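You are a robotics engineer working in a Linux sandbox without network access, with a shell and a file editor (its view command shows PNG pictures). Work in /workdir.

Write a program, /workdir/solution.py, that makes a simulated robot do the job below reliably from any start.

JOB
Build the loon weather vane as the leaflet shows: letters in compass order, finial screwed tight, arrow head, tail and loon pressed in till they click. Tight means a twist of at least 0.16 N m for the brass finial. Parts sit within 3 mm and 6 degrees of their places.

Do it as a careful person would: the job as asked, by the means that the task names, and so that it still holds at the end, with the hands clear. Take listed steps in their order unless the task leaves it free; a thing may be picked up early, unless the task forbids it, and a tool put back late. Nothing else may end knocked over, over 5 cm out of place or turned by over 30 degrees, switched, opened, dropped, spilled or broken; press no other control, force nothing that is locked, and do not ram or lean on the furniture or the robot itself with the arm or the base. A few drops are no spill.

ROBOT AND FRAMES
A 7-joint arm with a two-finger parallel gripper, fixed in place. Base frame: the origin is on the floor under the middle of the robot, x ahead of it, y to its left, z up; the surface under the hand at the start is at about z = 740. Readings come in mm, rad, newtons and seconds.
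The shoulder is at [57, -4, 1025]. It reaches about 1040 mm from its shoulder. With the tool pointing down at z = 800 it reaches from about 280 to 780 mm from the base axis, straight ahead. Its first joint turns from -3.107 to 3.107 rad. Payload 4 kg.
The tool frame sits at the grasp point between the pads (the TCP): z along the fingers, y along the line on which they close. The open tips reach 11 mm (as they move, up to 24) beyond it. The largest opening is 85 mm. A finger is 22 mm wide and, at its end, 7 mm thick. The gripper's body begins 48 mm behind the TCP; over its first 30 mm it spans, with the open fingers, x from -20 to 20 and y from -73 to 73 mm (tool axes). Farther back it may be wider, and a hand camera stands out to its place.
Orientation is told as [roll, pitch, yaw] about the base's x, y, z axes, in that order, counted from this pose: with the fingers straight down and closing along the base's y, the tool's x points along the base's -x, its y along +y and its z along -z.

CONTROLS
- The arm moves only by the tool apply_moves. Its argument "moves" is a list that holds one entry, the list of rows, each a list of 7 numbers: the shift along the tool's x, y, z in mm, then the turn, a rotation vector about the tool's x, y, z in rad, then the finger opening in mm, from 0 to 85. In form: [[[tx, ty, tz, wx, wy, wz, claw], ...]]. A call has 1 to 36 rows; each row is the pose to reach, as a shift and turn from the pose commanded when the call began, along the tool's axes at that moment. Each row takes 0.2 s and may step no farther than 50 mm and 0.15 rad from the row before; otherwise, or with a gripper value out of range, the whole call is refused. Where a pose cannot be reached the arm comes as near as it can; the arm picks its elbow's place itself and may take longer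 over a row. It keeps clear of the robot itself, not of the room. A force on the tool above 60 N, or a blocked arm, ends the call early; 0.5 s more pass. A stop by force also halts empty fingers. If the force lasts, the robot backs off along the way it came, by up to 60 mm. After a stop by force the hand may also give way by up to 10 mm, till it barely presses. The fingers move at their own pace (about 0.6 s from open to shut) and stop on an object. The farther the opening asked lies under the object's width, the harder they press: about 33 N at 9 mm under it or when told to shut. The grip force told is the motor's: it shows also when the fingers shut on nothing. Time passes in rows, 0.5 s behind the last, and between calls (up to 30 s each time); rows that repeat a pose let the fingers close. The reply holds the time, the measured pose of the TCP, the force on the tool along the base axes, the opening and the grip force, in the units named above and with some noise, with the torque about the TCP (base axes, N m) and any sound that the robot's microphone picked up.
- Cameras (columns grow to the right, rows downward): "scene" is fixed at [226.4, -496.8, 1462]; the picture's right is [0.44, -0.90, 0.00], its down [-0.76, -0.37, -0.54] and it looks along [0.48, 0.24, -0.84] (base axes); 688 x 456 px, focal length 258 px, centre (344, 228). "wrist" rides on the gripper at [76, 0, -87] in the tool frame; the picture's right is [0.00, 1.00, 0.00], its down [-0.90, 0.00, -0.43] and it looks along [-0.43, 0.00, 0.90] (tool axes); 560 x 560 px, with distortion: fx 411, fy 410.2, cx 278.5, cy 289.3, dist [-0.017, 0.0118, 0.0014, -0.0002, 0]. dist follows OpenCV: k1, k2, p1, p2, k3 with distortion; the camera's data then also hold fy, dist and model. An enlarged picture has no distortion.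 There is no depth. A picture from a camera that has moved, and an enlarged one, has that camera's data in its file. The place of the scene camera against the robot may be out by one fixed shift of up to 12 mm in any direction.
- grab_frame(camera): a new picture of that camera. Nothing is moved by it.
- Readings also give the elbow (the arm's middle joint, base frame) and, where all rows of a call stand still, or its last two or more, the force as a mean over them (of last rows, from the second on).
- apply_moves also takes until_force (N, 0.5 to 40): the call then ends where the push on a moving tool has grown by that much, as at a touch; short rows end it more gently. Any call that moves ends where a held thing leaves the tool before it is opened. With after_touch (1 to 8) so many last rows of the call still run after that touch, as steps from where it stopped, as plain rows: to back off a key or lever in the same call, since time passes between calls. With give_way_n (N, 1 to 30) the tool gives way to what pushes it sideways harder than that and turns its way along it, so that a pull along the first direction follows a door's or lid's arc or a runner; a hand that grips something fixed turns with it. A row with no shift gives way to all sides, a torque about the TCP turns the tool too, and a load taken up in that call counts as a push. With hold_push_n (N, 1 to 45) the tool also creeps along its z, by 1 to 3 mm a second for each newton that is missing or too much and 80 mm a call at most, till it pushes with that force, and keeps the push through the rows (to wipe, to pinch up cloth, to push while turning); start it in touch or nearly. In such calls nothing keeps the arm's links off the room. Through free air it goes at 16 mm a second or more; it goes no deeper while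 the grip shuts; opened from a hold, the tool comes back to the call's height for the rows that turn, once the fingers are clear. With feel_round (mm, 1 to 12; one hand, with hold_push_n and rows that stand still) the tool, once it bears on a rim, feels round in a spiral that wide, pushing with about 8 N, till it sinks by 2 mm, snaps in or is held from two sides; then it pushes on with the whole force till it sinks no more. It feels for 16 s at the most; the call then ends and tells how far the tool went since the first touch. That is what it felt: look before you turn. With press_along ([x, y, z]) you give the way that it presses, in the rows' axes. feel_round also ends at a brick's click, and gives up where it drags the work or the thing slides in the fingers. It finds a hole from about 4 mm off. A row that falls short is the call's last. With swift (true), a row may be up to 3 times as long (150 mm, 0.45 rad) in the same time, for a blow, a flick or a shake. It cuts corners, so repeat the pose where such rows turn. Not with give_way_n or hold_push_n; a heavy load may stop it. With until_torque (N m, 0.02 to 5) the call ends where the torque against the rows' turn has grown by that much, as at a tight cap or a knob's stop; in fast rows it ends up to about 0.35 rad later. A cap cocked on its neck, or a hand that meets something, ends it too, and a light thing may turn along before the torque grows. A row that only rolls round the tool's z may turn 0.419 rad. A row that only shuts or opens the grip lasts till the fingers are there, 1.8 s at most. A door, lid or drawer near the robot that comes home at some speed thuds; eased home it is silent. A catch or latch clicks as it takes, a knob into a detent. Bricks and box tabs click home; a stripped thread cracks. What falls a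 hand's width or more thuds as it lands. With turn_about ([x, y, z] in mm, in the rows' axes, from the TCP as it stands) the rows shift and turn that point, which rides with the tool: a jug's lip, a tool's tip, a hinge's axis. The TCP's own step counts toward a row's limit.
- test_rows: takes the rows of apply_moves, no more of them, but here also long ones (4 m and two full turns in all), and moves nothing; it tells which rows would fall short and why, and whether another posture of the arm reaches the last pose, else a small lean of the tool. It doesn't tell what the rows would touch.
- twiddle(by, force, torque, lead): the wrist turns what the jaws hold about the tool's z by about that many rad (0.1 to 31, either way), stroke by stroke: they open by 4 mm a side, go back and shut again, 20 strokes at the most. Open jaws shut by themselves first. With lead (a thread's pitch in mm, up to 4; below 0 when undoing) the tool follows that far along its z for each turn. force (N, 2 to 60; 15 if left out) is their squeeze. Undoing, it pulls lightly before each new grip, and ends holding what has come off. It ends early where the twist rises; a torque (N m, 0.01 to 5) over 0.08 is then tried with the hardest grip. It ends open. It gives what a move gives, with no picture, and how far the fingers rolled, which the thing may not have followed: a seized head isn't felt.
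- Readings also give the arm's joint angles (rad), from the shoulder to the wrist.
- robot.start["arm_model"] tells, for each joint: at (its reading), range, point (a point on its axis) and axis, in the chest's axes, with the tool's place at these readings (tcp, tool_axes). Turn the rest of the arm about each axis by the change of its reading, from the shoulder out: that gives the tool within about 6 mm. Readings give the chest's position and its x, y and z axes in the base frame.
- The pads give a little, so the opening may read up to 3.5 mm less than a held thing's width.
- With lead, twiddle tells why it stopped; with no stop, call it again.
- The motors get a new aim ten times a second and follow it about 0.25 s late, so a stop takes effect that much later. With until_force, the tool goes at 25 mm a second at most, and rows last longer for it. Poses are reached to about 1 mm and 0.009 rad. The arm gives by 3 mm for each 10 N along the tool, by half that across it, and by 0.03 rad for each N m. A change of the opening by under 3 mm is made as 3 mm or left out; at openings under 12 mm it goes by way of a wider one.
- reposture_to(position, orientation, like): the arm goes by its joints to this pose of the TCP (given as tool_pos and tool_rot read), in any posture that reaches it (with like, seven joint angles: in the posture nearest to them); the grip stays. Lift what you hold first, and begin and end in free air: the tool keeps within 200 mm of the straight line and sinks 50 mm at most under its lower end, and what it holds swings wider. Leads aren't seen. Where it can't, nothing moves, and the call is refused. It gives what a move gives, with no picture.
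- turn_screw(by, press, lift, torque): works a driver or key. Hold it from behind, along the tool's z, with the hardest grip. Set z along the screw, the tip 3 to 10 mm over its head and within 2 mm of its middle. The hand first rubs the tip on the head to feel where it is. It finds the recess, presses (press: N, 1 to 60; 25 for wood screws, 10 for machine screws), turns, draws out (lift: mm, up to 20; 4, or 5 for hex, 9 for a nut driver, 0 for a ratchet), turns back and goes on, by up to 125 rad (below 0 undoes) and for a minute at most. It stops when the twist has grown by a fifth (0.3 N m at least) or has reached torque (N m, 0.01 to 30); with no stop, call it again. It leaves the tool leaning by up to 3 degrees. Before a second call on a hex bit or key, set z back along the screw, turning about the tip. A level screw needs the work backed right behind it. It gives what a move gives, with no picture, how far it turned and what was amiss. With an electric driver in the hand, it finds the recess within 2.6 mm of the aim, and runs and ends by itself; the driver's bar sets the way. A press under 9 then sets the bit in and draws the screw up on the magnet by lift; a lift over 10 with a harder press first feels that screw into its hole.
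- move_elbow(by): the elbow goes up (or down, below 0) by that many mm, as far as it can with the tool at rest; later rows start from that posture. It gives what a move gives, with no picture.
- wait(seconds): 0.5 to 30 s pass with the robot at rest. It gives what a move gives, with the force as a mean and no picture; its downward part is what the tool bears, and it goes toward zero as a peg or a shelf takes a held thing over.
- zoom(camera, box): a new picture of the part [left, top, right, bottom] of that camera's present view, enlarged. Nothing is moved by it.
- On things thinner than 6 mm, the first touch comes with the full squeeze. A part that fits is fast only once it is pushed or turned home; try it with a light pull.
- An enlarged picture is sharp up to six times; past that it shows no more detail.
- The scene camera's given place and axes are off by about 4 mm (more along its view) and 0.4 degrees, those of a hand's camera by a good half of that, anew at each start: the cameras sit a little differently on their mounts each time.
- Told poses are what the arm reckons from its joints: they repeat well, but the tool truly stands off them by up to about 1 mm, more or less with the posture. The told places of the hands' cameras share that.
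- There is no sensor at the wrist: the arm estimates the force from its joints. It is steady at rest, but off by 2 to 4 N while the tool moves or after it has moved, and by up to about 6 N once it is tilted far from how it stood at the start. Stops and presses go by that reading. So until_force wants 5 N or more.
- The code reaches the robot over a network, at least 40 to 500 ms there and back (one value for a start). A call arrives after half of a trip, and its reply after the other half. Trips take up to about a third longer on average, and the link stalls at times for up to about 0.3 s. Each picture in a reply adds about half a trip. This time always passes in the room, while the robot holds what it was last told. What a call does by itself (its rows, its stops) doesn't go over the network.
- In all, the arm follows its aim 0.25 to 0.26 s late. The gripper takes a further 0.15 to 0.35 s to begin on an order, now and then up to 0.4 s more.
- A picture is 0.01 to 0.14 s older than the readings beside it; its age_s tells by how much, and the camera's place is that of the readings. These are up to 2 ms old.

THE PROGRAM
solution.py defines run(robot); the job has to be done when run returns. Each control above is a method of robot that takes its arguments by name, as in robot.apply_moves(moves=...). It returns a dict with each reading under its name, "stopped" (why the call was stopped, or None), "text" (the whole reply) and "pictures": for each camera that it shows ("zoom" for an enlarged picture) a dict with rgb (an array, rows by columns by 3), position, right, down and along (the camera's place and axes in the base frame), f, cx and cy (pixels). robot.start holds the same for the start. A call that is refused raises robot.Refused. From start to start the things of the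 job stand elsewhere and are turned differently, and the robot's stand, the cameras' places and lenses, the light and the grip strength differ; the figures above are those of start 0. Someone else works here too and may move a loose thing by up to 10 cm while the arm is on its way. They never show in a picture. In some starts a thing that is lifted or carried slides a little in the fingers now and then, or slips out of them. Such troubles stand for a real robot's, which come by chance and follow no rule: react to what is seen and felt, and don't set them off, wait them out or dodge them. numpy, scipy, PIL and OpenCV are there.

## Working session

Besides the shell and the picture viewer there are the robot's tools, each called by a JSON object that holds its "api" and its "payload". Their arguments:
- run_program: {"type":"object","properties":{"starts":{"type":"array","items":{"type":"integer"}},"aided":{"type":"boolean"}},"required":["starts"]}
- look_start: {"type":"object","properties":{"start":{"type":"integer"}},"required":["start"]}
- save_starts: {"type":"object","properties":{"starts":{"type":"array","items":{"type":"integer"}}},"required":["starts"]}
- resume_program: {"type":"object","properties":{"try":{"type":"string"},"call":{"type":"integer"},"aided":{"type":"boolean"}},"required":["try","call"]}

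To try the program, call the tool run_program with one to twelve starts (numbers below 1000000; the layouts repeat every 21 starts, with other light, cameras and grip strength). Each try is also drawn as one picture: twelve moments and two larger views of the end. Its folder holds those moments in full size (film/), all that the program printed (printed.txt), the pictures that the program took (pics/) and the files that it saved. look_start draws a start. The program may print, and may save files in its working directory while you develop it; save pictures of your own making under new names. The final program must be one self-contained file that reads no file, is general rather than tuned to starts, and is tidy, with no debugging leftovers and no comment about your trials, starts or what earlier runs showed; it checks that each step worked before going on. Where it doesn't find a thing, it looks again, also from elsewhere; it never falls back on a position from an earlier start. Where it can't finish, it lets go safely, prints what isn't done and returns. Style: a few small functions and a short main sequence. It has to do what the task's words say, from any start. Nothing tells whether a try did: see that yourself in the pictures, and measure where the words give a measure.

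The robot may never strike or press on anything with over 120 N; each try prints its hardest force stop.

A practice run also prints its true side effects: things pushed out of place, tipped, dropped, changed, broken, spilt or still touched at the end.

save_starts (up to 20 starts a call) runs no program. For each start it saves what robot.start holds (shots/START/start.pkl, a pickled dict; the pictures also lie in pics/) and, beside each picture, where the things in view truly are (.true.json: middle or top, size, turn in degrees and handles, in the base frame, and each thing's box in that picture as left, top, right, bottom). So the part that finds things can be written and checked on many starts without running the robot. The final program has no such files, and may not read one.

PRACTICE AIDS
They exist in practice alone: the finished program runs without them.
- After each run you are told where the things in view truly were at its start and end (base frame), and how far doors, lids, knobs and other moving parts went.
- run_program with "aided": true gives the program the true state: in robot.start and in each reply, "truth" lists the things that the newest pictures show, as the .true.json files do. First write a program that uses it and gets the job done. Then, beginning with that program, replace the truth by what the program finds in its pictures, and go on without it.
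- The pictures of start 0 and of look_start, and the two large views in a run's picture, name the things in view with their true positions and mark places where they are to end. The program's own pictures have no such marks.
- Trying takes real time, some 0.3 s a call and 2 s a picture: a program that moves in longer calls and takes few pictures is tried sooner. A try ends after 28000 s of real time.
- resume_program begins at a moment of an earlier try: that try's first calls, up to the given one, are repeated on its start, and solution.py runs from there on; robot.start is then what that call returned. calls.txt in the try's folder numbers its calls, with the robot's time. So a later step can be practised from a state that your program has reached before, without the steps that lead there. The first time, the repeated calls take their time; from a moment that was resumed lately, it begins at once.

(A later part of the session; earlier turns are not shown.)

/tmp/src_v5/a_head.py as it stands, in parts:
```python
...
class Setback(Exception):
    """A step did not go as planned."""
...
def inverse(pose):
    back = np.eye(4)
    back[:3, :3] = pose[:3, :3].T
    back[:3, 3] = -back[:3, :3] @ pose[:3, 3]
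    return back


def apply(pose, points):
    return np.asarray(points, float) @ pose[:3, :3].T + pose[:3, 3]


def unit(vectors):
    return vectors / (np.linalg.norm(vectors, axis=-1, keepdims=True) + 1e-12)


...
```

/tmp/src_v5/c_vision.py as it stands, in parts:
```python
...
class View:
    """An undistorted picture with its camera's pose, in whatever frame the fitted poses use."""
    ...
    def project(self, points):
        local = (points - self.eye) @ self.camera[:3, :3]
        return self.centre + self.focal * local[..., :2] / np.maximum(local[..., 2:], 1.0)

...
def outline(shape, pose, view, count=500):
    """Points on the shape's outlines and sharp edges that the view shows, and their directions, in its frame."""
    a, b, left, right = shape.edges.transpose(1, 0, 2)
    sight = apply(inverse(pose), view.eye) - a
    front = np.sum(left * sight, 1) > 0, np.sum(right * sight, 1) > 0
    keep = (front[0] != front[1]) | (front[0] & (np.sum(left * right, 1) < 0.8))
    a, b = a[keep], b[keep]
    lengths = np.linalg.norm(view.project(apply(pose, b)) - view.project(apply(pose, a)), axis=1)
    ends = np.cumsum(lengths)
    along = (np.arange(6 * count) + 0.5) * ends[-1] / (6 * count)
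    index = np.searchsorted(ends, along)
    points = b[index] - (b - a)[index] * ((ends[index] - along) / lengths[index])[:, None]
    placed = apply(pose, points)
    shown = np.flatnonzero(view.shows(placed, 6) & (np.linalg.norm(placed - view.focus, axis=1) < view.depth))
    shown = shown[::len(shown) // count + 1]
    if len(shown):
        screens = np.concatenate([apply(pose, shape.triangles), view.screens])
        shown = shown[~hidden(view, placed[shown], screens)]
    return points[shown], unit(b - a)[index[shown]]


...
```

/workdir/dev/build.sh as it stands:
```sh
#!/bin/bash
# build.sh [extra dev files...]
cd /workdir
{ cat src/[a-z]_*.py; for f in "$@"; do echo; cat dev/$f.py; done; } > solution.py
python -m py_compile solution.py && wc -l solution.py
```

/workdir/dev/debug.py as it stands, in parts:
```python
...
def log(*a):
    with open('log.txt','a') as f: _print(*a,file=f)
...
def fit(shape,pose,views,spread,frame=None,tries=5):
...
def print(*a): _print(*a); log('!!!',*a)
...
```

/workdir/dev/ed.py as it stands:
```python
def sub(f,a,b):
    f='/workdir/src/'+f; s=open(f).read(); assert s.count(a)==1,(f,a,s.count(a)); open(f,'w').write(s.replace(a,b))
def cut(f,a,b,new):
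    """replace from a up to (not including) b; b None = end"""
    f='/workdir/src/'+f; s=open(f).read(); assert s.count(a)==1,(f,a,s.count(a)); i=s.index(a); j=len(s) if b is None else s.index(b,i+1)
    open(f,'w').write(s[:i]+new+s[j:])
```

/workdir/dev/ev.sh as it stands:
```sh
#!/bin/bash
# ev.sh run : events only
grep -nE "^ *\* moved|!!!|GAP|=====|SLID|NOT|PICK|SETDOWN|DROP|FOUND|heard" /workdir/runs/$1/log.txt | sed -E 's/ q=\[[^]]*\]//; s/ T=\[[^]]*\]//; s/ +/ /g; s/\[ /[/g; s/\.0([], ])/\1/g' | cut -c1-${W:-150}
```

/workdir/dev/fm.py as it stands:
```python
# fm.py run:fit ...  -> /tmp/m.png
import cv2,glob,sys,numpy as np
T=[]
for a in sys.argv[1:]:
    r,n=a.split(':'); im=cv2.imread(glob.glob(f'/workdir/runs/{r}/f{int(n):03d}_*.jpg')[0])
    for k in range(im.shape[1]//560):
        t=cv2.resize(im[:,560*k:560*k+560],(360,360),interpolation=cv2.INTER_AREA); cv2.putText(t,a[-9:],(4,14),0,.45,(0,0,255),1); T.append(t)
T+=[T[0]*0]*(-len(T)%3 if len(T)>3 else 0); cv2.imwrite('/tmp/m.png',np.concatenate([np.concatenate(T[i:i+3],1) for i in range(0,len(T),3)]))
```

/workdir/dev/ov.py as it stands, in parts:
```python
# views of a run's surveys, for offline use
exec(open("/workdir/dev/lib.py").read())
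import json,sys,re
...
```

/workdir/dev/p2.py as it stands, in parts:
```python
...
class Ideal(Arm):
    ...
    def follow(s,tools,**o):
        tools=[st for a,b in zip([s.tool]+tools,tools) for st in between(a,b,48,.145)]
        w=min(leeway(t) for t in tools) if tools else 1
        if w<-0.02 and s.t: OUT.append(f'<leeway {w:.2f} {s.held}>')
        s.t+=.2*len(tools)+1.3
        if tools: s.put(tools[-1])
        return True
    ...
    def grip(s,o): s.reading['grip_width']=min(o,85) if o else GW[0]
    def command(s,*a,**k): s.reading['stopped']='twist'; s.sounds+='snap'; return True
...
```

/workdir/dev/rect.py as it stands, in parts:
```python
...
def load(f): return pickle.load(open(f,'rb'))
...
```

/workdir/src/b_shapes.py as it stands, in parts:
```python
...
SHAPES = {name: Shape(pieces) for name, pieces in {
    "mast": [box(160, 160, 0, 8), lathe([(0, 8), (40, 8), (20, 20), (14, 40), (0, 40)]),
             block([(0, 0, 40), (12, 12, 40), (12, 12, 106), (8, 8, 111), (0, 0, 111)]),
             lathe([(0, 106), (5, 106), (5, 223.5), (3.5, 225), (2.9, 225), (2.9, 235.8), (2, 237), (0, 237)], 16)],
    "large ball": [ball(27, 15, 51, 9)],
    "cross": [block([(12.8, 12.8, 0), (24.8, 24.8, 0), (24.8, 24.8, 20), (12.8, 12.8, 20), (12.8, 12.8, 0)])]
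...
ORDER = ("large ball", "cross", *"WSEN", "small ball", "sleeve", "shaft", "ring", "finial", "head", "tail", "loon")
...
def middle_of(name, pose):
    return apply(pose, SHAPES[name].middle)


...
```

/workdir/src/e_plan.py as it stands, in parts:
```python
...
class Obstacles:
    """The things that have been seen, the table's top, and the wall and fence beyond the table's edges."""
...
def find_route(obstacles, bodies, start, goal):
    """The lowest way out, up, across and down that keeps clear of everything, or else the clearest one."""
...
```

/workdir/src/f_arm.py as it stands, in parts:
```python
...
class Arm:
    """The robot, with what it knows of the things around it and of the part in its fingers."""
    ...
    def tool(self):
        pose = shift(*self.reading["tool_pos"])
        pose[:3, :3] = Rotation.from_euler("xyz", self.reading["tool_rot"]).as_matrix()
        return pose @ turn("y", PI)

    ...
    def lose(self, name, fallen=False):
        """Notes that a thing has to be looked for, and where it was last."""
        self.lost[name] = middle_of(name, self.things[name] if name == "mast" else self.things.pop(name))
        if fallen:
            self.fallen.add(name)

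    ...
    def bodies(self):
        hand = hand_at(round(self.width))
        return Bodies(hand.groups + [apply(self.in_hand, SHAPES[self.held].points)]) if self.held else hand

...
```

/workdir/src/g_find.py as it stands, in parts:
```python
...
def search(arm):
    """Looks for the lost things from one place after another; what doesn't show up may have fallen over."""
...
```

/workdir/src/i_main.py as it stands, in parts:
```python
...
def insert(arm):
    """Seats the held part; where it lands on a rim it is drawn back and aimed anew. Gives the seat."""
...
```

```bash
cd /workdir && W=150 dev/ev.sh 030_start17 | sed -n '/===== tail/,/===== loon/p'; grep -E "fit1(4[2-9]|5[0-9])" runs/030_start17/log.txt | sed -E 's/ +/ /g; s/\[ /[/g' | cut -c1-150; python3 dev/fm.py 030_start17:144 030_start17:150
```

```text
555:===== tail cpu=276
559:PICK tail cost=2.12 at=[-24.2 0. 9.73] w=8 lean=-15
584:!!! Setback: the shaft isn't where it was
585:===== stock cpu=288
590:===== find_lost ['mast'] fallen {'finial'} cpu=294
592: FOUND {'mast': [562.4, 415.8, 858.5]} left []
599:===== tail cpu=304
614:!!! Setback: the shaft isn't where it was
615:SETDOWN tail [561.94 233.35 791.4 ] True
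622: SLID d=[1.08 0.01 3.53] w=[0. 4.91 -0. ] belief=[2.35 0.01 23.49]
632: NOT SEEN
634: SLID d=[-0.42 -0.09 -1.19] w=[-0. -1.36 0.01] belief=[1.66 -0.07 22.35]
635: GAP -4.0
637: * moved tail [583, 215, 778] 138 2 -> [583, 215, 774] 140 5
640:===== stock cpu=309
645:===== find_lost ['mast'] fallen {'finial', 'tail'} cpu=313
647: FOUND {'mast': [562, 413.8, 858.5]} left []
651:===== tail cpu=324
655:PICK tail cost=1.31 at=[-24.2 -0. 9.73] w=8 lean=15
664: SLID d=[-0.21 0.08 0.59] w=[0. -4.53 0.03] belief=[-2.06 0.08 20.34]
683: * moved head [446, 522, 933] 138 2 -> [445, 521, 946] 138 3
684: GAP -3.1
685:#551 t=1168 apply_m n=13 {'until_force': 12} p=[679.9 309.4 948.4] F=[1.9 -0.6 13.9] g=8.1/31.3 {'heard': 'snap'}
686: * moved head [445, 521, 946] 138 3 -> [444, 520, 949] 138 3
690: * moved head [444, 520, 949] 138 3 -> [444, 520, 945] 138 2
692:===== loon cpu=335
 fit142 tail q=0.76 d=[-2.35 -0.01 1.34] w=[0. -0.9 -0. ] at=[683.07 302.04 999.29] yaw=137.3 true=[681.0, 304.0, 1001.0] 137.0 0
 fit143 tail q=0.75 d=[0.02 0.04 0.94] w=[0. 2.76 0.01] at=[682.42 304.22 979.19] yaw=137.8 true=[683.0, 304.0, 980.0] 138.0 1
 fit144 shaft q=0.23 d=[0.11 0.01 0. ] w=[0. -0.16 0.23] at=[561.42 413.8 941.56] yaw=137.8 true=[562.0, 415.0, 942.0] 138.0 2
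 fit145 mast q=0.79 d=[-0.71 -1.43 -0. ] w=[0. -0. 0.03] at=[561.73 414.42 858.5 ] yaw=-41.3 true=[562.0, 415.0, 858.0] 139.0 0
 fit146 shaft q=0.65 d=[0.06 -0.22 -0.02] w=[-0.06 2.13 0.46] at=[561.84 414.62 940.98] yaw=137.6 true=[562.0, 415.0, 942.0] 138.0 2
 fit147 tail q=0.74 d=[0.01 0.01 -0.07] w=[0. -0.21 0. ] at=[681.48 304.73 999.46] yaw=137.7 true=[681.0, 305.0, 999.0] 138.0 0
 fit148 tail q=0.71 d=[-2.42 -0.01 1.39] w=[0. -0.97 -0. ] at=[683.35 303.02 998.01] yaw=137.7 true=[681.0, 305.0, 999.0] 138.0 0
 fit149 tail q=0.75 d=[0.01 0.03 0.94] w=[0. 2.78 0. ] at=[681.99 304.43 978.88] yaw=137.7 true=[682.0, 305.0, 980.0] 138.0 0
 fit150 shaft q=0.24 d=[-0. -0. -0.] w=[0.01 0.04 -0.08] at=[561.73 414.41 941. ] yaw=137.5 true=[562.0, 415.0, 942.0] 138.0 2
 fit151 tail q=0.70 d=[0.13 0.01 3.69] w=[0. 4.91 -0. ] at=[582.94 213.42 802.11] yaw=137.6 true=[583.0, 213.0, 803.0] 138.0 2
 fit152 tail q=0.69 d=[0.02 -0. 3.4 ] w=[0. 4.45 -0. ] at=[583.05 213.3 802.41] yaw=137.6 true=[583.0, 213.0, 803.0] 138.0 2
 fit153 tail q=0.67 d=[0.01 -0.05 -2.83] w=[-0. -7.99 -0.01] at=[584.14 213.18 780.01] yaw=137.9 true=[583.0, 215.0, 778.0] 138.0 2
 fit154 tail q=0.67 d=[-0.76 -0.02 -2.3 ] w=[-0. -8.56 -0.01] at=[584.81 212.61 779.51] yaw=137.9 true=[583.0, 215.0, 778.0] 138.0 2
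 fit155 tail q=0.78 d=[0.01 -0.09 -1.26] w=[-0.01 -1.36 0.01] at=[583.13 214.04 778.13] yaw=137.8 true=[583.0, 215.0, 778.0] 138.0 2
 fit156 mast q=0.77 d=[0.89 1.45 -0. ] w=[-0. 0. 0.13] at=[562.92 415.23 858.5 ] yaw=-41.2 true=[562.0, 415.0, 858.0] 139.0 0
 fit157 shaft q=0.63 d=[0.12 0.57 -0.04] w=[-0.15 2.15 -0.19] at=[562.45 414.89 940.96] yaw=137.5 true=[562.0, 415.0, 942.0] 138.0 2
 fit158 mast q=0.72 d=[-0.64 -0.95 0. ] w=[-0. 0. -0.56] at=[562.29 414.28 858.5 ] yaw=-41.8 true=[562.0, 415.0, 858.0] 139.0 0
 fit159 shaft q=0.64 d=[0.08 0.27 -0.09] w=[-0.13 2.2 0.6 ] at=[562.05 414.14 940.91] yaw=137.5 true=[562.0, 415.0, 942.0] 138.0 2
```

View /tmp/m.png

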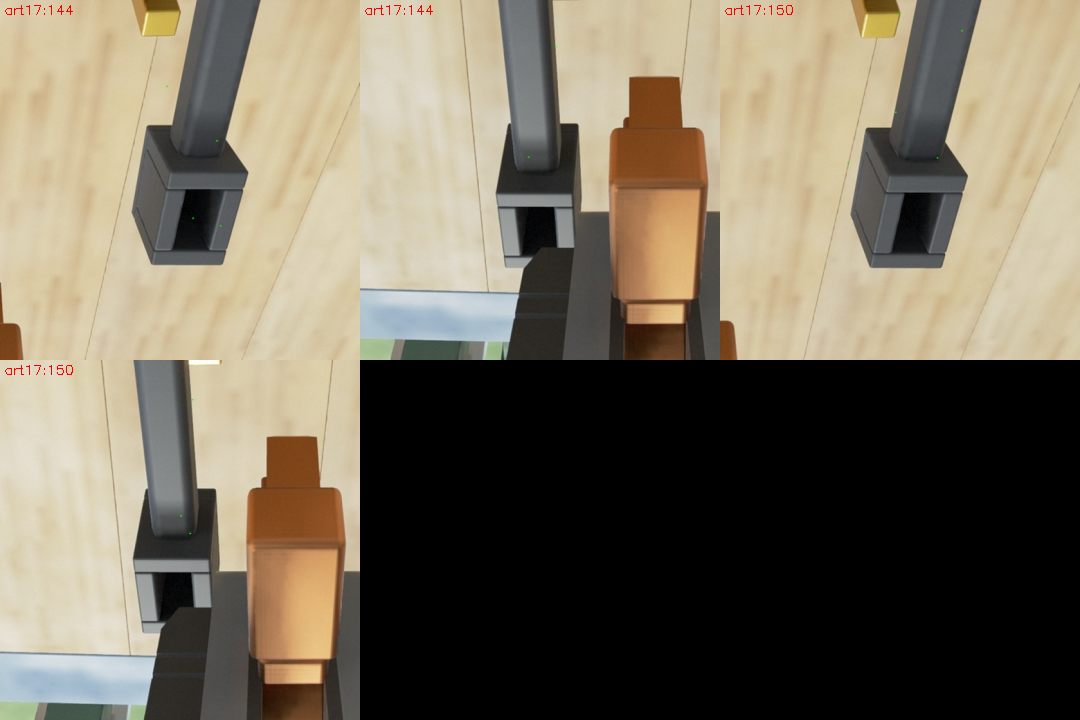

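```bash
cd /workdir && export OMP_NUM_THREADS=1 OPENBLAS_NUM_THREADS=1 && cat > /tmp/e.py <<'EOF'
import sys; sys.path.insert(0,'/workdir/dev')
from ed import *
sub('c_vision.py','''    sight = apply(inverse(pose), view.eye) - a
    front = np.sum(left * sight, 1) > 0, np.sum(right * sight, 1) > 0
''','''    eye = apply(inverse(pose), view.eye)
    front = np.sum(left * (eye - a), 1) > 0, np.sum(right * (eye - a), 1) > 0
''')
sub('c_vision.py','''np.linalg.norm(view.project(apply(pose, b)) - view.project(apply(pose, a)), axis=1)''','''np.linalg.norm(unit(b - eye) - unit(a - eye), axis=1)''')
EOF
python3 /tmp/e.py; cat dev/lib.py | cut -c1-200; cat dev/y8.py | cut -c1-200
```

```text
import os; os.environ["OMP_NUM_THREADS"]=os.environ["OPENBLAS_NUM_THREADS"]="1"; import warnings; warnings.simplefilter("ignore")
import pickle,glob,os,time
for f in sorted(glob.glob('/workdir/src/[a-y]_*.py')): exec(compile(open(f).read(),f,'exec'))
from rect import load,save,rect
def cam_of(pic):
    c=np.eye(4); c[:3,:3]=Rotation.from_matrix(np.array([pic['right'],pic['down'],pic['along']]).T).as_matrix(); c[:3,3]=pic['position']; return c
def view_of(d,corr=np.eye(4)):
    pic=d['pic']; return View(pic['rgb'],cam_of(pic)@corr,pic['f'],(pic['cx']-0.5,pic['cy']-0.5))
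TN={'mast':'weather vane mast','large ball':'large copper ball','cross':'compass cross','N':'north letter','E':'east letter','S':'south letter','W':'west letter','small ball':'small copper ball','slee
def true_pose(truth,n,flip=1):
    t=truth[TN[n]]; R=turn('z',np.radians(t['yaw']))
    if t['tilt']>60: R=R@(turn('y',PI/2) if n=='finial' else turn('x',flip*PI/2))
    elif n=='head': R=R@turn('y',np.radians(t['tilt']))
    return shift(*t['centre'])@R@shift(*-SHAPES[n].middle)
def overlay(view,shape,pose,k=1,gain=1.2,img=None):
    im=(255*(view.rgb/255.)**(1/gain)).astype(np.uint8) if img is None else img
    if k!=1 and img is None: im=cv2.resize(im,None,fx=k,fy=k,interpolation=cv2.INTER_CUBIC)
    im=np.ascontiguousarray(im)
    p,_=outline(shape,pose,view,1200)
    for u in (view.project(apply(pose,p))+0.5)*k-0.5: cv2.circle(im,tuple(np.round(u*8).astype(int)),5,(0,255,0),-1,cv2.LINE_AA,3)
    return im
np.set_printoptions(precision=3,suppress=True,linewidth=170)
import sys,pickle,glob; sys.path.insert(0,'/workdir')
import numpy as np, cv2
import solution as B
ims=[]
for a in sys.argv[1:]:
    r,k=a.split(':'); f=glob.glob(f'/workdir/runs/{r}/f{int(k):03d}_*.pkl')[0]
    d=pickle.load(open(f,'rb')); n=d['name']
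    v=d['views'][0]; V=B.View(cv2.imdecode(v[0],1),*v[1:4]); V.screens,V.focus,V.depth=v[4].astype(float),v[5],v[6]
    P=d['result']; im=cv2.resize(V.rgb,None,fx=2,fy=2,interpolation=cv2.INTER_CUBIC); p,dd=B.outline(B.SHAPES[n],P,V,300)
    px,nm=B.across_edges(V,P,p,dd); w=max(.35*V.scale(P[:3,3]),1.5); o,c=B.nearest_edges(V,px,nm,w); s=np.minimum(c/.6,1)*np.exp(-(o/w)**2)
    for u,k in zip(px,s): cv2.circle(im,tuple(np.round(2*u+.5).astype(int)),2,(int(255*(1-k)),int(255*k),0),-1)
    c=(2*px.mean(0)).astype(int); x=np.clip(c[0]-180,0,1120-360); y=np.clip(c[1]-400,0,320); ims.append(im[y:y+800,x:x+360]); print(a,V.scale(P[:3,3]))
cv2.imwrite('/tmp/m.png',np.concatenate(ims,1)[...,::-1])
```

```bash
cd /workdir/dev && export OMP_NUM_THREADS=1 OPENBLAS_NUM_THREADS=1 && cat > rp.py <<'EOF'
# rp.py glob count : replay saved fits with the current source; prints those that differ from the log
exec(open('/workdir/dev/lib.py').read())
import sys,re,random
fs=sorted(glob.glob('/workdir/runs/'+sys.argv[1])); random.seed(1); random.shuffle(fs); D=[]
for f in fs[:int(sys.argv[2])]:
    d=pickle.load(open(f,'rb')); n=d['name']
    if d['edges'] is not None or n=='other': continue
    vs=[]
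    for v in d['views']:
        V=View(cv2.imdecode(v[0],1),*v[1:4]); V.screens,V.focus,V.depth=v[4].astype(float),v[5],v[6]; vs.append(V)
    k=os.path.basename(f)[1:4]; q0=float(re.search(rf'fit{k} .*? q=([\d.]+)',open(os.path.dirname(f)+'/log.txt').read()).group(1))
    P,q=fit(SHAPES[n],d['pose'],vs,d['spread'],d['frame']); e=np.linalg.norm(middle_of(n,P)-middle_of(n,d['result'])); D.append((q-q0,e))
    if abs(q-q0)>.06 or (e>.7 and q0>.5): print(f[14:],f'{q0:.2f}->{q:.2f} {e:.1f}mm')
print(len(D),np.mean(D,0),np.median(D,0))
EOF
python3 rp.py '030_start17/f1[45]*shaft.pkl' 20; timeout 500 python3 rp.py '030_start*/f*.pkl' 250
```

```text
030_start17/f150_shaft.pkl 0.24->0.66 0.9mm
030_start17/f144_shaft.pkl 0.23->0.67 1.0mm
5 [0.171 0.401] [0.003 0.04 ]
030_start19/f114_shaft.pkl 0.80->0.80 0.8mm
030_start15/f126_finial.pkl 0.67->0.67 0.7mm
030_start18/f021_E.pkl 0.36->0.44 7.2mm
030_start17/f183_loon.pkl 0.64->0.68 1.7mm
030_start4/f121_finial.pkl 0.63->0.64 1.0mm
206 [0.001 0.238] [0.    0.026]
```

```bash
cd /workdir && cat > dev/drops.py <<'EOF'
# practice drops at a random point of the carry
_travel=Arm.travel; _DR={}
def _travel2(arm,goal):
    if 'rng' not in _DR:
        _DR['rng']=np.random.default_rng(int(abs(np.sum(arm.mount[:3,3]))*1e4)%100000)
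        _DR['todo']=set(globals().get('DROPS') or _DR['rng'].choice(ORDER,7,replace=False).tolist()); log('DROPS',_DR['todo'])
    if arm.held in _DR['todo']:
        name=arm.held; _DR['todo'].remove(name)
        route=find_route(Obstacles(arm.things,name),arm.bodies(),arm.tool,goal); k=int(_DR['rng'].uniform(0,1)*len(route))
        if k: arm.follow(route[:k])
        log('DROP',name,k,len(route),arm.tool[:3,3])
        arm.held=None; arm.grip(arm.width+14); arm.command('wait',seconds=1.0); arm.grip(0); arm.lose(name,fallen=True)
        raise Setback(f'the {name} slipped out of the fingers (practice)')
    _travel(arm,goal)
Arm.travel=_travel2
EOF
dev/build.sh debug drops; rm -rf runs/00* runs/01*; du -sh runs
```

```text
1998 solution.py
8.6G	runs
```

{"api": "run_program", "payload": {"starts": [0,2,7,8,11,13], "aided": true}}

```text
start 0: the program ran to its end; ended at 2221 s after 896 calls; force stops 0; side effects: wv tail was dropped, not set down; wv cross was dropped, not set down; wv finial was dropped, not set down; wv sleeve was dropped, not set down; picture: runs/031_start0/film.png
truly, at the start (base frame, mm): weather vane mast middle [612.0, -186.0, 858.0], turned -98.0 degrees; large copper ball middle [378.0, -157.0, 765.0], turned 32.0 degrees; compass cross middle [588.0, 171.0, 750.0], turned 76.0 degrees; north letter middle [397.0, 62.0, 780.0], turned -87.0 degrees; east letter middle [390.0, 202.0, 780.0], turned -87.0 degrees; south letter middle [401.0, -8.0, 780.0], turned -87.0 degrees; west letter middle [394.0, 132.0, 781.0], turned -87.0 degrees; small copper ball middle [391.0, -573.0, 758.0], turned 127.0 degrees; long brass sleeve middle [349.0, -644.0, 761.0], turned -143.0 degrees; arrow shaft middle [671.0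, -542.0, 754.0], turned 123.0 degrees; white bearing ring middle [456.0, -236.0, 744.0], turned -138.0 degrees; brass finial middle [321.0, 89.0, 754.0], turned 122.0 degrees; arrow head middle [472.0, -619.0, 777.0], turned -97.0 degrees; loon figure middle [485.0, -507.0, 804.0], turned -97.0 degrees; arrow tail middle [499.0, -394.0, 776.0], turned -97.0 degrees; letter holder middle [395.0, 97.0, 752.0], turned -87.0 degrees
truly, at the end (base frame, mm): weather vane mast middle [612.0, -186.0, 858.0], turned -98.0 degrees; large copper ball middle [613.0, -186.0, 805.0], turned -140.0 degrees; compass cross middle [612.0, -186.0, 841.0], turned -100.0 degrees; north letter middle [709.0, -203.0, 866.0], turned -10.0 degrees; east letter middle [596.0, -282.0, 866.0], turned -100.0 degrees; south letter middle [516.0, -169.0, 866.0], turned -10.0 degrees; west letter middle [629.0, -90.0, 867.0], turned -100.0 degrees; small copper ball middle [613.0, -186.0, 869.0], turned -74.0 degrees; long brass sleeve middle [613.0, -186.0, 907.0], turned 164.0 degrees; arrow shaft middle [612.0, -186.0, 942.0], turned -96.0 degrees; white bearing ring middle [612.0, -186.0, 960.0], turned 65.0 degrees; brass finial middle [612.0, -186.0, 989.0], turned -30.0 degrees; arrow head middle [595.0, -343.0, 933.0], turned -96.0 degrees; loon figure middle [485.0, -508.0, 804.0], turned -96.0 degrees; arrow tail middle [543.0, -173.0, 755.0], turned -77.0 degrees
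Setback: the cross slipped out of the fingers (practice)
Setback: the W slipped out of the fingers (practice)
Setback: the N slipped out of the fingers (practice)
Setback: the small ball slipped out of the fingers (practice)
Setback: the sleeve slipped out of the fingers (practice)
Setback: the finial slipped out of the fingers (practice)
Setback: the tail slipped out of the fingers (practice)
Setback: missed the tail
Setback: the tail lies where no grasp leads on
Setback: the tail lies where no grasp leads on
Setback: the tail lies where no grasp leads on
Setback: the tail lies where no grasp leads on
Setback: the tail lies where no grasp leads on
Setback: the tail lies where no grasp leads on
Setback: the tail lies where no grasp leads on
Setback: the tail lies where no grasp leads on
Not done: tail, loon

start 2: the program ran to its end; ended at 3173 s after 1830 calls; force stops 0; side effects: wv sleeve was dropped, not set down; wv cross was dropped, not set down; wv big was dropped, not set down; picture: runs/031_start2/film.png
truly, at the start (base frame, mm): weather vane mast middle [492.0, 305.0, 858.0], turned 98.0 degrees; large copper ball middle [326.0, 175.0, 765.0], turned 170.0 degrees; compass cross middle [604.0, 656.0, 750.0], turned 32.0 degrees; north letter middle [335.0, 475.0, 780.0], turned -90.0 degrees; east letter middle [335.0, 615.0, 780.0], turned -90.0 degrees; south letter middle [335.0, 405.0, 780.0], turned -90.0 degrees; west letter middle [335.0, 545.0, 781.0], turned -90.0 degrees; small copper ball middle [279.0, 19.0, 758.0], turned 119.0 degrees; long brass sleeve middle [335.0, -12.0, 761.0], turned -80.0 degrees; arrow shaft middle [590.0, 5.0, 754.0], turned 68.0 degrees; white bearing ring middle [358.0, 107.0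, 744.0], turned -171.0 degrees; brass finial middle [271.0, 411.0, 754.0], turned 60.0 degrees; arrow head middle [468.0, -66.0, 777.0], turned -82.0 degrees; loon figure middle [452.0, 45.0, 804.0], turned -82.0 degrees; arrow tail middle [436.0, 158.0, 776.0], turned -82.0 degrees; letter holder middle [335.0, 510.0, 752.0], turned -90.0 degrees
truly, at the end (base frame, mm): weather vane mast middle [492.0, 305.0, 858.0], turned 98.0 degrees; large copper ball middle [493.0, 306.0, 805.0], turned -22.0 degrees; compass cross middle [492.0, 305.0, 841.0], turned 98.0 degrees; north letter middle [506.0, 209.0, 866.0], turned -82.0 degrees; east letter middle [395.0, 291.0, 866.0], turned -172.0 degrees; south letter middle [478.0, 403.0, 866.0], turned -82.0 degrees; west letter middle [589.0, 319.0, 867.0], turned -172.0 degrees; small copper ball middle [492.0, 305.0, 869.0], turned -36.0 degrees; long brass sleeve middle [493.0, 305.0, 907.0], turned -136.0 degrees; arrow shaft middle [492.0, 305.0, 941.0], turned -140.0 degrees; white bearing ring middle [492.0, 305.0, 960.0], turned -171.0 degrees; brass finial middle [492.0, 305.0, 989.0], turned -150.0 degrees; arrow head middle [167.0, 125.0, 50.0], turned -148.0 degrees; loon figure middle [452.0, 45.0, 804.0], turned -82.0 degrees; arrow tail middle [436.0, 158.0, 776.0], turned -82.0 degrees; ornament holder middle [451.0, 51.0, 763.0], turned -82.0 degrees
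Setback: the large ball slipped out of the fingers (practice)
Setback: the cross slipped out of the fingers (practice)
Setback: the E slipped out of the fingers (practice)
Setback: the N slipped out of the fingers (practice)
Setback: the sleeve slipped out of the fingers (practice)
Setback: the ring slipped out of the fingers (practice)
Setback: the head slipped out of the fingers (practice)
Setback: missed the head
Setback: can't see how the head lies in the fingers
Setback: can't see how the head lies in the fingers
Setback: the head slipped out of the fingers
Setback: can't find the head
Setback: can't find the head
Setback: can't find the head
Setback: can't find the head
Setback: can't find the head
Setback: can't find the head
Setback: can't find the head
Setback: can't find the head
Not done: head, tail, loon

start 7: the program ran to its end; ended at 371 s after 173 calls; force stops 0; side effects: wv big is still touched; picture: runs/031_start7/film.png
truly, at the start (base frame, mm): weather vane mast middle [448.0, 528.0, 858.0], turned -12.0 degrees; large copper ball middle [651.0, 456.0, 765.0], turned -155.0 degrees; compass cross middle [249.0, 820.0, 750.0], turned -161.0 degrees; north letter middle [219.0, 492.0, 780.0], turned -46.0 degrees; east letter middle [122.0, 593.0, 780.0], turned -46.0 degrees; south letter middle [268.0, 442.0, 780.0], turned -46.0 degrees; west letter middle [170.0, 543.0, 781.0], turned -46.0 degrees; small copper ball middle [479.0, 268.0, 758.0], turned -175.0 degrees; long brass sleeve middle [460.0, 330.0, 761.0], turned -119.0 degrees; arrow shaft middle [804.0, 309.0, 754.0], turned -105.0 degrees; white bearing ring middle [695.0, 48.0, 744.0], turned 58.0 degrees; brass finial middle [25.0, 711.0, 754.0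], turned -82.0 degrees; arrow head middle [715.0, 154.0, 777.0], turned -42.0 degrees; loon figure middle [631.0, 228.0, 804.0], turned -42.0 degrees; arrow tail middle [546.0, 304.0, 776.0], turned -42.0 degrees; letter holder middle [195.0, 518.0, 752.0], turned -46.0 degrees
truly, at the end (base frame, mm): weather vane mast middle [448.0, 528.0, 858.0], turned -12.0 degrees; large copper ball middle [713.0, 460.0, 1155.0], turned 9.0 degrees; compass cross middle [249.0, 820.0, 750.0], turned -161.0 degrees; north letter middle [219.0, 492.0, 780.0], turned -46.0 degrees; east letter middle [122.0, 593.0, 780.0], turned -46.0 degrees; south letter middle [268.0, 442.0, 780.0], turned -46.0 degrees; west letter middle [170.0, 543.0, 781.0], turned -46.0 degrees; small copper ball middle [479.0, 268.0, 758.0], turned -175.0 degrees; long brass sleeve middle [460.0, 330.0, 761.0], turned -119.0 degrees; arrow shaft middle [804.0, 309.0, 754.0], turned -105.0 degrees; white bearing ring middle [695.0, 48.0, 744.0], turned 58.0 degrees; brass finial middle [25.0, 711.0, 754.0], turned -82.0 degrees; arrow head middle [715.0, 154.0, 777.0], turned -42.0 degrees; loon figure middle [631.0, 228.0, 804.0], turned -42.0 degrees; arrow tail middle [546.0, 304.0, 776.0], turned -42.0 degrees; leaflet middle [676.0, 681.0, 873.0], turned -49.0 degrees
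Setback: the large ball slipped out of the fingers (practice)
Setback: it found no way there; nothing moved
Setback: it found no way there; nothing moved
Setback: it found no way there; nothing moved
Setback: it found no way there; nothing moved
Setback: it found no way there; nothing moved
Setback: it found no way there; nothing moved
Setback: it found no way there; nothing moved
Setback: it found no way there; nothing moved
Setback: it found no way there; nothing moved
Setback: it found no way there; nothing moved
Setback: it found no way there; nothing moved
Setback: it found no way there; nothing moved
Setback: it found no way there; nothing moved
Setback: it found no way there; nothing moved
Setback: it found no way there; nothing moved
Setback: it found no way there; nothing moved
Setback: it found no way there; nothing moved
Setback: it found no way there; nothing moved
Setback: it found no way there; nothing moved
Setback: it found no way there; nothing moved
Setback: it found no way there; nothing moved
Setback: it found no way there; nothing moved
Setback: it found no way there; nothing moved
Setback: it found no way there; nothing moved
Not done: large ball, cross, W, S, E, N, small ball, sleeve, shaft, ring, finial, head, tail, loon

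start 8: the program ran to its end; ended at 1119 s after 866 calls; force stops 0; side effects: wv big on the floor; picture: runs/031_start8/film.png
truly, at the start (base frame, mm): weather vane mast middle [684.0, 129.0, 858.0], turned -90.0 degrees; large copper ball middle [526.0, 171.0, 765.0], turned -68.0 degrees; compass cross middle [729.0, 394.0, 750.0], turned -44.0 degrees; north letter middle [535.0, 375.0, 780.0], turned -90.0 degrees; east letter middle [535.0, 515.0, 780.0], turned -90.0 degrees; south letter middle [535.0, 305.0, 780.0], turned -90.0 degrees; west letter middle [535.0, 445.0, 781.0], turned -90.0 degrees; small copper ball middle [914.0, -179.0, 758.0], turned 114.0 degrees; long brass sleeve middle [550.0, 52.0, 761.0], turned -89.0 degrees; arrow shaft middle [774.0, -147.0, 754.0], turned 95.0 degrees; white bearing ring middle [549.0, 94.0, 744.0], turned -174.0 degrees; brass finial middle [470.0, 515.0, 754.0], turned -9.0 degrees; arrow head middle [538.0, -246.0, 777.0], turned -107.0 degrees; loon figure middle [570.0, -139.0, 804.0], turned -107.0 degrees; arrow tail middle [604.0, -30.0, 776.0], turned -107.0 degrees; ornament holder middle [572.0, -133.0, 763.0], turned -107.0 degrees
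truly, at the end (base frame, mm): weather vane mast middle [684.0, 129.0, 858.0], turned -90.0 degrees; compass cross middle [729.0, 394.0, 750.0], turned -44.0 degrees; north letter middle [535.0, 375.0, 780.0], turned -90.0 degrees; east letter middle [535.0, 515.0, 780.0], turned -90.0 degrees; south letter middle [535.0, 305.0, 780.0], turned -90.0 degrees; west letter middle [535.0, 445.0, 781.0], turned -90.0 degrees; small copper ball middle [914.0, -179.0, 758.0], turned 114.0 degrees; long brass sleeve middle [550.0, 52.0, 761.0], turned -89.0 degrees; arrow shaft middle [774.0, -147.0, 754.0], turned 95.0 degrees; white bearing ring middle [549.0, 94.0, 744.0], turned -174.0 degrees; brass finial middle [470.0, 515.0, 754.0], turned -9.0 degrees; arrow head middle [538.0, -246.0, 777.0], turned -107.0 degrees; loon figure middle [570.0, -139.0, 804.0], turned -107.0 degrees; arrow tail middle [604.0, -30.0, 776.0], turned -107.0 degrees; ornament holder middle [572.0, -133.0, 763.0], turned -107.0 degrees
Setback: the large ball slipped out of the fingers (practice)
Setback: can't find the large ball
Setback: can't find the large ball
Setback: can't find the large ball
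Setback: can't find the large ball
Setback: can't find the large ball
Setback: can't find the large ball
Setback: can't find the large ball
Setback: can't find the large ball
Not done: large ball, cross, W, S, E, N, small ball, sleeve, shaft, ring, finial, head, tail, loon

start 11: the program ran to its end; ended at 2486 s after 1288 calls; force stops 0; side effects: none; picture: runs/031_start11/film.png
truly, at the start (base frame, mm): weather vane mast middle [559.0, 277.0, 858.0], turned -93.0 degrees; large copper ball middle [422.0, 154.0, 765.0], turned -52.0 degrees; compass cross middle [559.0, 516.0, 750.0], turned 177.0 degrees; north letter middle [344.0, 512.0, 780.0], turned -94.0 degrees; east letter middle [355.0, 651.0, 780.0], turned -94.0 degrees; south letter middle [339.0, 442.0, 780.0], turned -94.0 degrees; west letter middle [350.0, 581.0, 781.0], turned -94.0 degrees; small copper ball middle [448.0, 38.0, 758.0], turned -91.0 degrees; long brass sleeve middle [631.0, -52.0, 761.0], turned -116.0 degrees; arrow shaft middle [764.0, -95.0, 754.0], turned 59.0 degrees; white bearing ring middle [600.0, -5.0, 744.0], turned 93.0 degrees; brass finial middle [627.0, 748.0, 754.0], turned -49.0 degrees; arrow head middle [507.0, -127.0, 777.0], turned -93.0 degrees; loon figure middle [512.0, -15.0, 804.0], turned -93.0 degrees; arrow tail middle [517.0, 99.0, 776.0], turned -93.0 degrees; letter holder middle [347.0, 546.0, 752.0], turned -94.0 degrees
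truly, at the end (base frame, mm): weather vane mast middle [559.0, 277.0, 858.0], turned -93.0 degrees; large copper ball middle [559.0, 277.0, 805.0], turned -66.0 degrees; compass cross middle [559.0, 276.0, 842.0], turned -93.0 degrees; north letter middle [344.0, 512.0, 780.0], turned -94.0 degrees; east letter middle [355.0, 651.0, 780.0], turned -94.0 degrees; south letter middle [530.0, 395.0, 770.0], turned -92.0 degrees; west letter middle [658.0, 271.0, 862.0], turned 176.0 degrees; small copper ball middle [448.0, 38.0, 758.0], turned -91.0 degrees; long brass sleeve middle [631.0, -52.0, 761.0], turned -116.0 degrees; arrow shaft middle [764.0, -95.0, 754.0], turned 59.0 degrees; white bearing ring middle [600.0, -5.0, 744.0], turned 93.0 degrees; brass finial middle [627.0, 748.0, 754.0], turned -49.0 degrees; arrow head middle [507.0, -127.0, 777.0], turned -93.0 degrees; loon figure middle [512.0, -15.0, 804.0], turned -93.0 degrees; arrow tail middle [517.0, 99.0, 776.0], turned -93.0 degrees; letter holder middle [347.0, 546.0, 752.0], turned -94.0 degrees
Setback: the large ball slipped out of the fingers (practice)
Setback: the W slipped out of the fingers (practice)
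Setback: the S slipped out of the fingers (practice)
Setback: can't find the S
Setback: can't find the S
Setback: can't find the S
Setback: can't find the S
Setback: can't find the S
Setback: can't find the S
Setback: can't find the S
Setback: can't find the S
Not done: S, E, N, small ball, sleeve, shaft, ring, finial, head, tail, loon

start 13: the program ran to its end; ended at 3020 s after 1598 calls; force stops 0; side effects: none; picture: runs/031_start13/film.png
truly, at the start (base frame, mm): weather vane mast middle [679.0, -135.0, 858.0], turned -86.0 degrees; large copper ball middle [555.0, -310.0, 765.0], turned -71.0 degrees; compass cross middle [646.0, 118.0, 750.0], turned -35.0 degrees; north letter middle [447.0, 66.0, 780.0], turned -91.0 degrees; east letter middle [449.0, 206.0, 780.0], turned -91.0 degrees; south letter middle [447.0, -4.0, 780.0], turned -91.0 degrees; west letter middle [448.0, 136.0, 781.0], turned -91.0 degrees; small copper ball middle [448.0, -244.0, 758.0], turned 59.0 degrees; long brass sleeve middle [741.0, -314.0, 761.0], turned 132.0 degrees; arrow shaft middle [500.0, -515.0, 754.0], turned -104.0 degrees; brass finial middle [653.0, 396.0, 754.0], turned -37.0 degrees; arrow head middle [628.0, -512.0, 777.0], turned -93.0 degrees; loon figure middle [633.0, -400.0, 804.0], turned -93.0 degrees; arrow tail middle [638.0, -286.0, 776.0], turned -93.0 degrees; letter holder middle [448.0, 101.0, 752.0], turned -91.0 degrees
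truly, at the end (base frame, mm): weather vane mast middle [679.0, -135.0, 858.0], turned -86.0 degrees; large copper ball middle [680.0, -136.0, 805.0], turned -173.0 degrees; compass cross middle [679.0, -135.0, 841.0], turned 94.0 degrees; north letter middle [650.0, -34.0, 770.0], turned 72.0 degrees; east letter middle [777.0, -130.0, 866.0], turned 3.0 degrees; south letter middle [685.0, -233.0, 866.0], turned 94.0 degrees; west letter middle [582.0, -141.0, 867.0], turned 4.0 degrees; small copper ball middle [448.0, -244.0, 758.0], turned 59.0 degrees; long brass sleeve middle [741.0, -314.0, 761.0], turned 132.0 degrees; arrow shaft middle [500.0, -515.0, 754.0], turned -104.0 degrees; brass finial middle [653.0, 396.0, 754.0], turned -37.0 degrees; arrow head middle [628.0, -512.0, 777.0], turned -93.0 degrees; loon figure middle [633.0, -400.0, 804.0], turned -93.0 degrees; arrow tail middle [638.0, -286.0, 776.0], turned -93.0 degrees
Setback: the large ball slipped out of the fingers (practice)
Setback: the cross slipped out of the fingers (practice)
Setback: the S slipped out of the fingers (practice)
Setback: the E slipped out of the fingers (practice)
Setback: can't see how the E lies in the fingers
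Setback: can't bring the E to its place as it is held
Setback: the N slipped out of the fingers (practice)
Setback: can't find the N
Setback: can't find the N
Setback: can't find the N
Setback: can't find the N
Setback: can't find the N
Setback: can't find the N
Setback: can't find the N
Setback: can't find the N
Not done: N, small ball, sleeve, shaft, ring, finial, head, tail, loon
```

```bash
cd /workdir; for r in 0 2 7 8 11 13; do echo "-- $r"; grep -E -A3 "^DROP " runs/031_start$r/log.txt | grep -E "DROP|in hand|moved" | sed -E 's/ +/ /g; s/\[ /[/g' | cut -c1-100 | grep -E "DROP|moved"; grep -E "FOUND" runs/031_start$r/log.txt | tail -n +2 | cut -c1-70 | uniq -c; done; ls runs/031_start11 | grep -v "^f[0-9]" | grep -v state; ls runs/031_start11/film
```

```text
-- 0
DROP cross 11 42 [574.7 113.9 1160.5]
DROP W 12 13 [625.9 -89.7 949.9]
 * moved cross [613.0, -187.0, 841.0] -98.0 1 -> [613.0, -186.0, 842.0] -98.0 3
DROP N 8 19 [530. 21.1 971.3]
 * moved N [470.0, 150.0, 762.0] 113.0 93 -> [472.0, 145.0, 757.0] -65.0 90
DROP small ball 26 34 [571. -285.2 1012.8]
 * moved small ball [463.0, -323.0, 761.0] -37.0 47 -> [466.0, -327.0, 758.0] -29.0 63
DROP sleeve 13 20 [539.1 -418.5 995.4]
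 * moved tail [499.0, -394.0, 776.0] -97.0 0 -> [493.0, -393.0, 776.0] -86.0 0
DROP finial 16 32 [446.4 147.7 942.7]
 * moved finial [506.0, 183.0, 754.0] 40.0 92 -> [523.0, 197.0, 754.0] -144.0 91
DROP tail 0 20 [492.6 -394.7 831.3]
      1   FOUND {'cross': [586.1, 163.7, 750.0]} left []
      1   FOUND {'N': [471.9, 145.7, 757.0]} left []
      1   FOUND {'small ball': [465.4, -326.4, 758.4]} left []
      1   FOUND {'sleeve': [571.8, -332.2, 750.0]} left []
      1   FOUND {'finial': [522.8, 197.3, 753.7]} left []
      1   FOUND {'tail': [536.3, -175.4, 757.1]} left []
      4   FOUND {} left ['tail']
      1   FOUND {'tail': [543.3, -172.9, 755.1]} left []
-- 2
DROP large ball 4 14 [327.5 181.6 928.7]
 * moved large ball [477.0, 462.0, 774.0] -111.0 35 -> [450.0, 654.0, 766.0] -73.0 72
DROP cross 24 25 [499.4 250.8 1055.6]
DROP E 14 16 [400.7 321.5 952.5]
 * moved E [319.0, 301.0, 757.0] 108.0 90 -> [319.0, 301.0, 757.0] -161.0 90
DROP N 8 19 [366.1 446.1 1055.6]
 * moved N [393.0, 438.0, 762.0] -5.0 89 -> [378.0, 410.0, 744.0] -6.0 91
DROP sleeve 6 19 [335.9 -10.4 984.1]
DROP ring 16 27 [438. 186.2 1009.6]
DROP head 3 23 [468.1 -69.6 920.2]
 * moved head [522.0, -115.0, 745.0] 130.0 91 -> [522.0, -115.0, 745.0] 130.0 88
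      4   FOUND {} left ['large ball']
      1   FOUND {'large ball': [428.9, 652.5, 765.4]} left []
      1   FOUND {'E': [319.0, 300.2, 757.0]} left []
      1   FOUND {'N': [378.2, 409.7, 744.5]} left []
      1   FOUND {'sleeve': [424.9, -35.1, 753.7]} left []
      1   FOUND {'ring': [553.4, 203.7, 744.5]} left []
      1   FOUND {'head': [521.8, -115.4, 744.9]} left []
      1   FOUND {'head': [524.2, -112.0, 744.9]} left []
      1   FOUND {'head': [537.6, -268.9, 744.9]} left []
     40   FOUND {} left ['head']
-- 7
DROP large ball 3 11 [652.3 447.2 895.5]
      1   FOUND {'large ball': [713.9, 459.3, 765.5]} left []
-- 8
DROP large ball 6 12 [521.2 176.4 985.1]
 * moved large ball [464.0, 131.0, 769.0] -21.0 116 -> [447.0, 89.0, 766.0] 76.0 102
     40   FOUND {} left ['large ball']
-- 11
DROP large ball 21 45 [400.7 190. 1011.3]
 * moved large ball [432.0, 124.0, 770.0] -48.0 99 -> [451.0, 99.0, 766.0] 113.0 102
DROP W 13 16 [617.3 341.3 949.9]
 * moved W [664.0, 386.0, 745.0] 127.0 88 -> [664.0, 387.0, 744.0] 127.0 91
DROP S 9 11 [529.1 395.1 951.4]
 * moved S [531.0, 394.0, 771.0] -92.0 3 -> [529.0, 395.0, 771.0] -92.0 1
      1   FOUND {'large ball': [454.6, 103.1, 767.0]} left []
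      1   FOUND {'W': [664.1, 386.4, 744.5]} left []
     40   FOUND {} left ['S']
-- 13
DROP large ball 15 38 [542.7 -245.1 1008.3]
 * moved cross [646.0, 118.0, 750.0] -35.0 0 -> [647.0, 122.0, 750.0] -32.0 0
DROP cross 25 26 [675.2 -68.9 1055.2]
DROP S 17 31 [609.3 -100.2 1047. ]
 * moved S [571.0, -101.0, 761.0] -178.0 88 -> [569.0, -101.0, 757.0] -177.0 90
DROP E 22 23 [775.2 -128.4 948. ]
 * moved cross [679.0, -136.0, 842.0] 94.0 5 -> [679.0, -136.0, 842.0] 94.0 3
 * moved S [685.0, -235.0, 862.0] 95.0 4 -> [684.0, -234.0, 864.0] 94.0 3
DROP N 26 30 [652.6 -21.1 953.8]
 * moved N [649.0, -35.0, 771.0] 72.0 2 -> [650.0, -34.0, 771.0] 72.0 0
      2   FOUND {} left ['large ball']
      1   FOUND {'large ball': [720.2, 35.6, 766.0]} left []
      1   FOUND {'S': [568.7, -102.0, 757.0]} left []
      1   FOUND {'E': [762.7, -209.6, 753.5]} left []
      1   FOUND {'E': [605.0, 138.4, 744.5]} left []
     40   FOUND {} left ['N']
calls.txt
film
film.png
log.txt
pics
printed.txt
solution.py
00_0s.png
01_68s.png
02_166s.png
03_263s.png
04_378s.png
05_543s.png
06_870s.png
07_1218s.png
08_1520s.png
09_1788s.png
10_2225s.png
11_2486s.png
```

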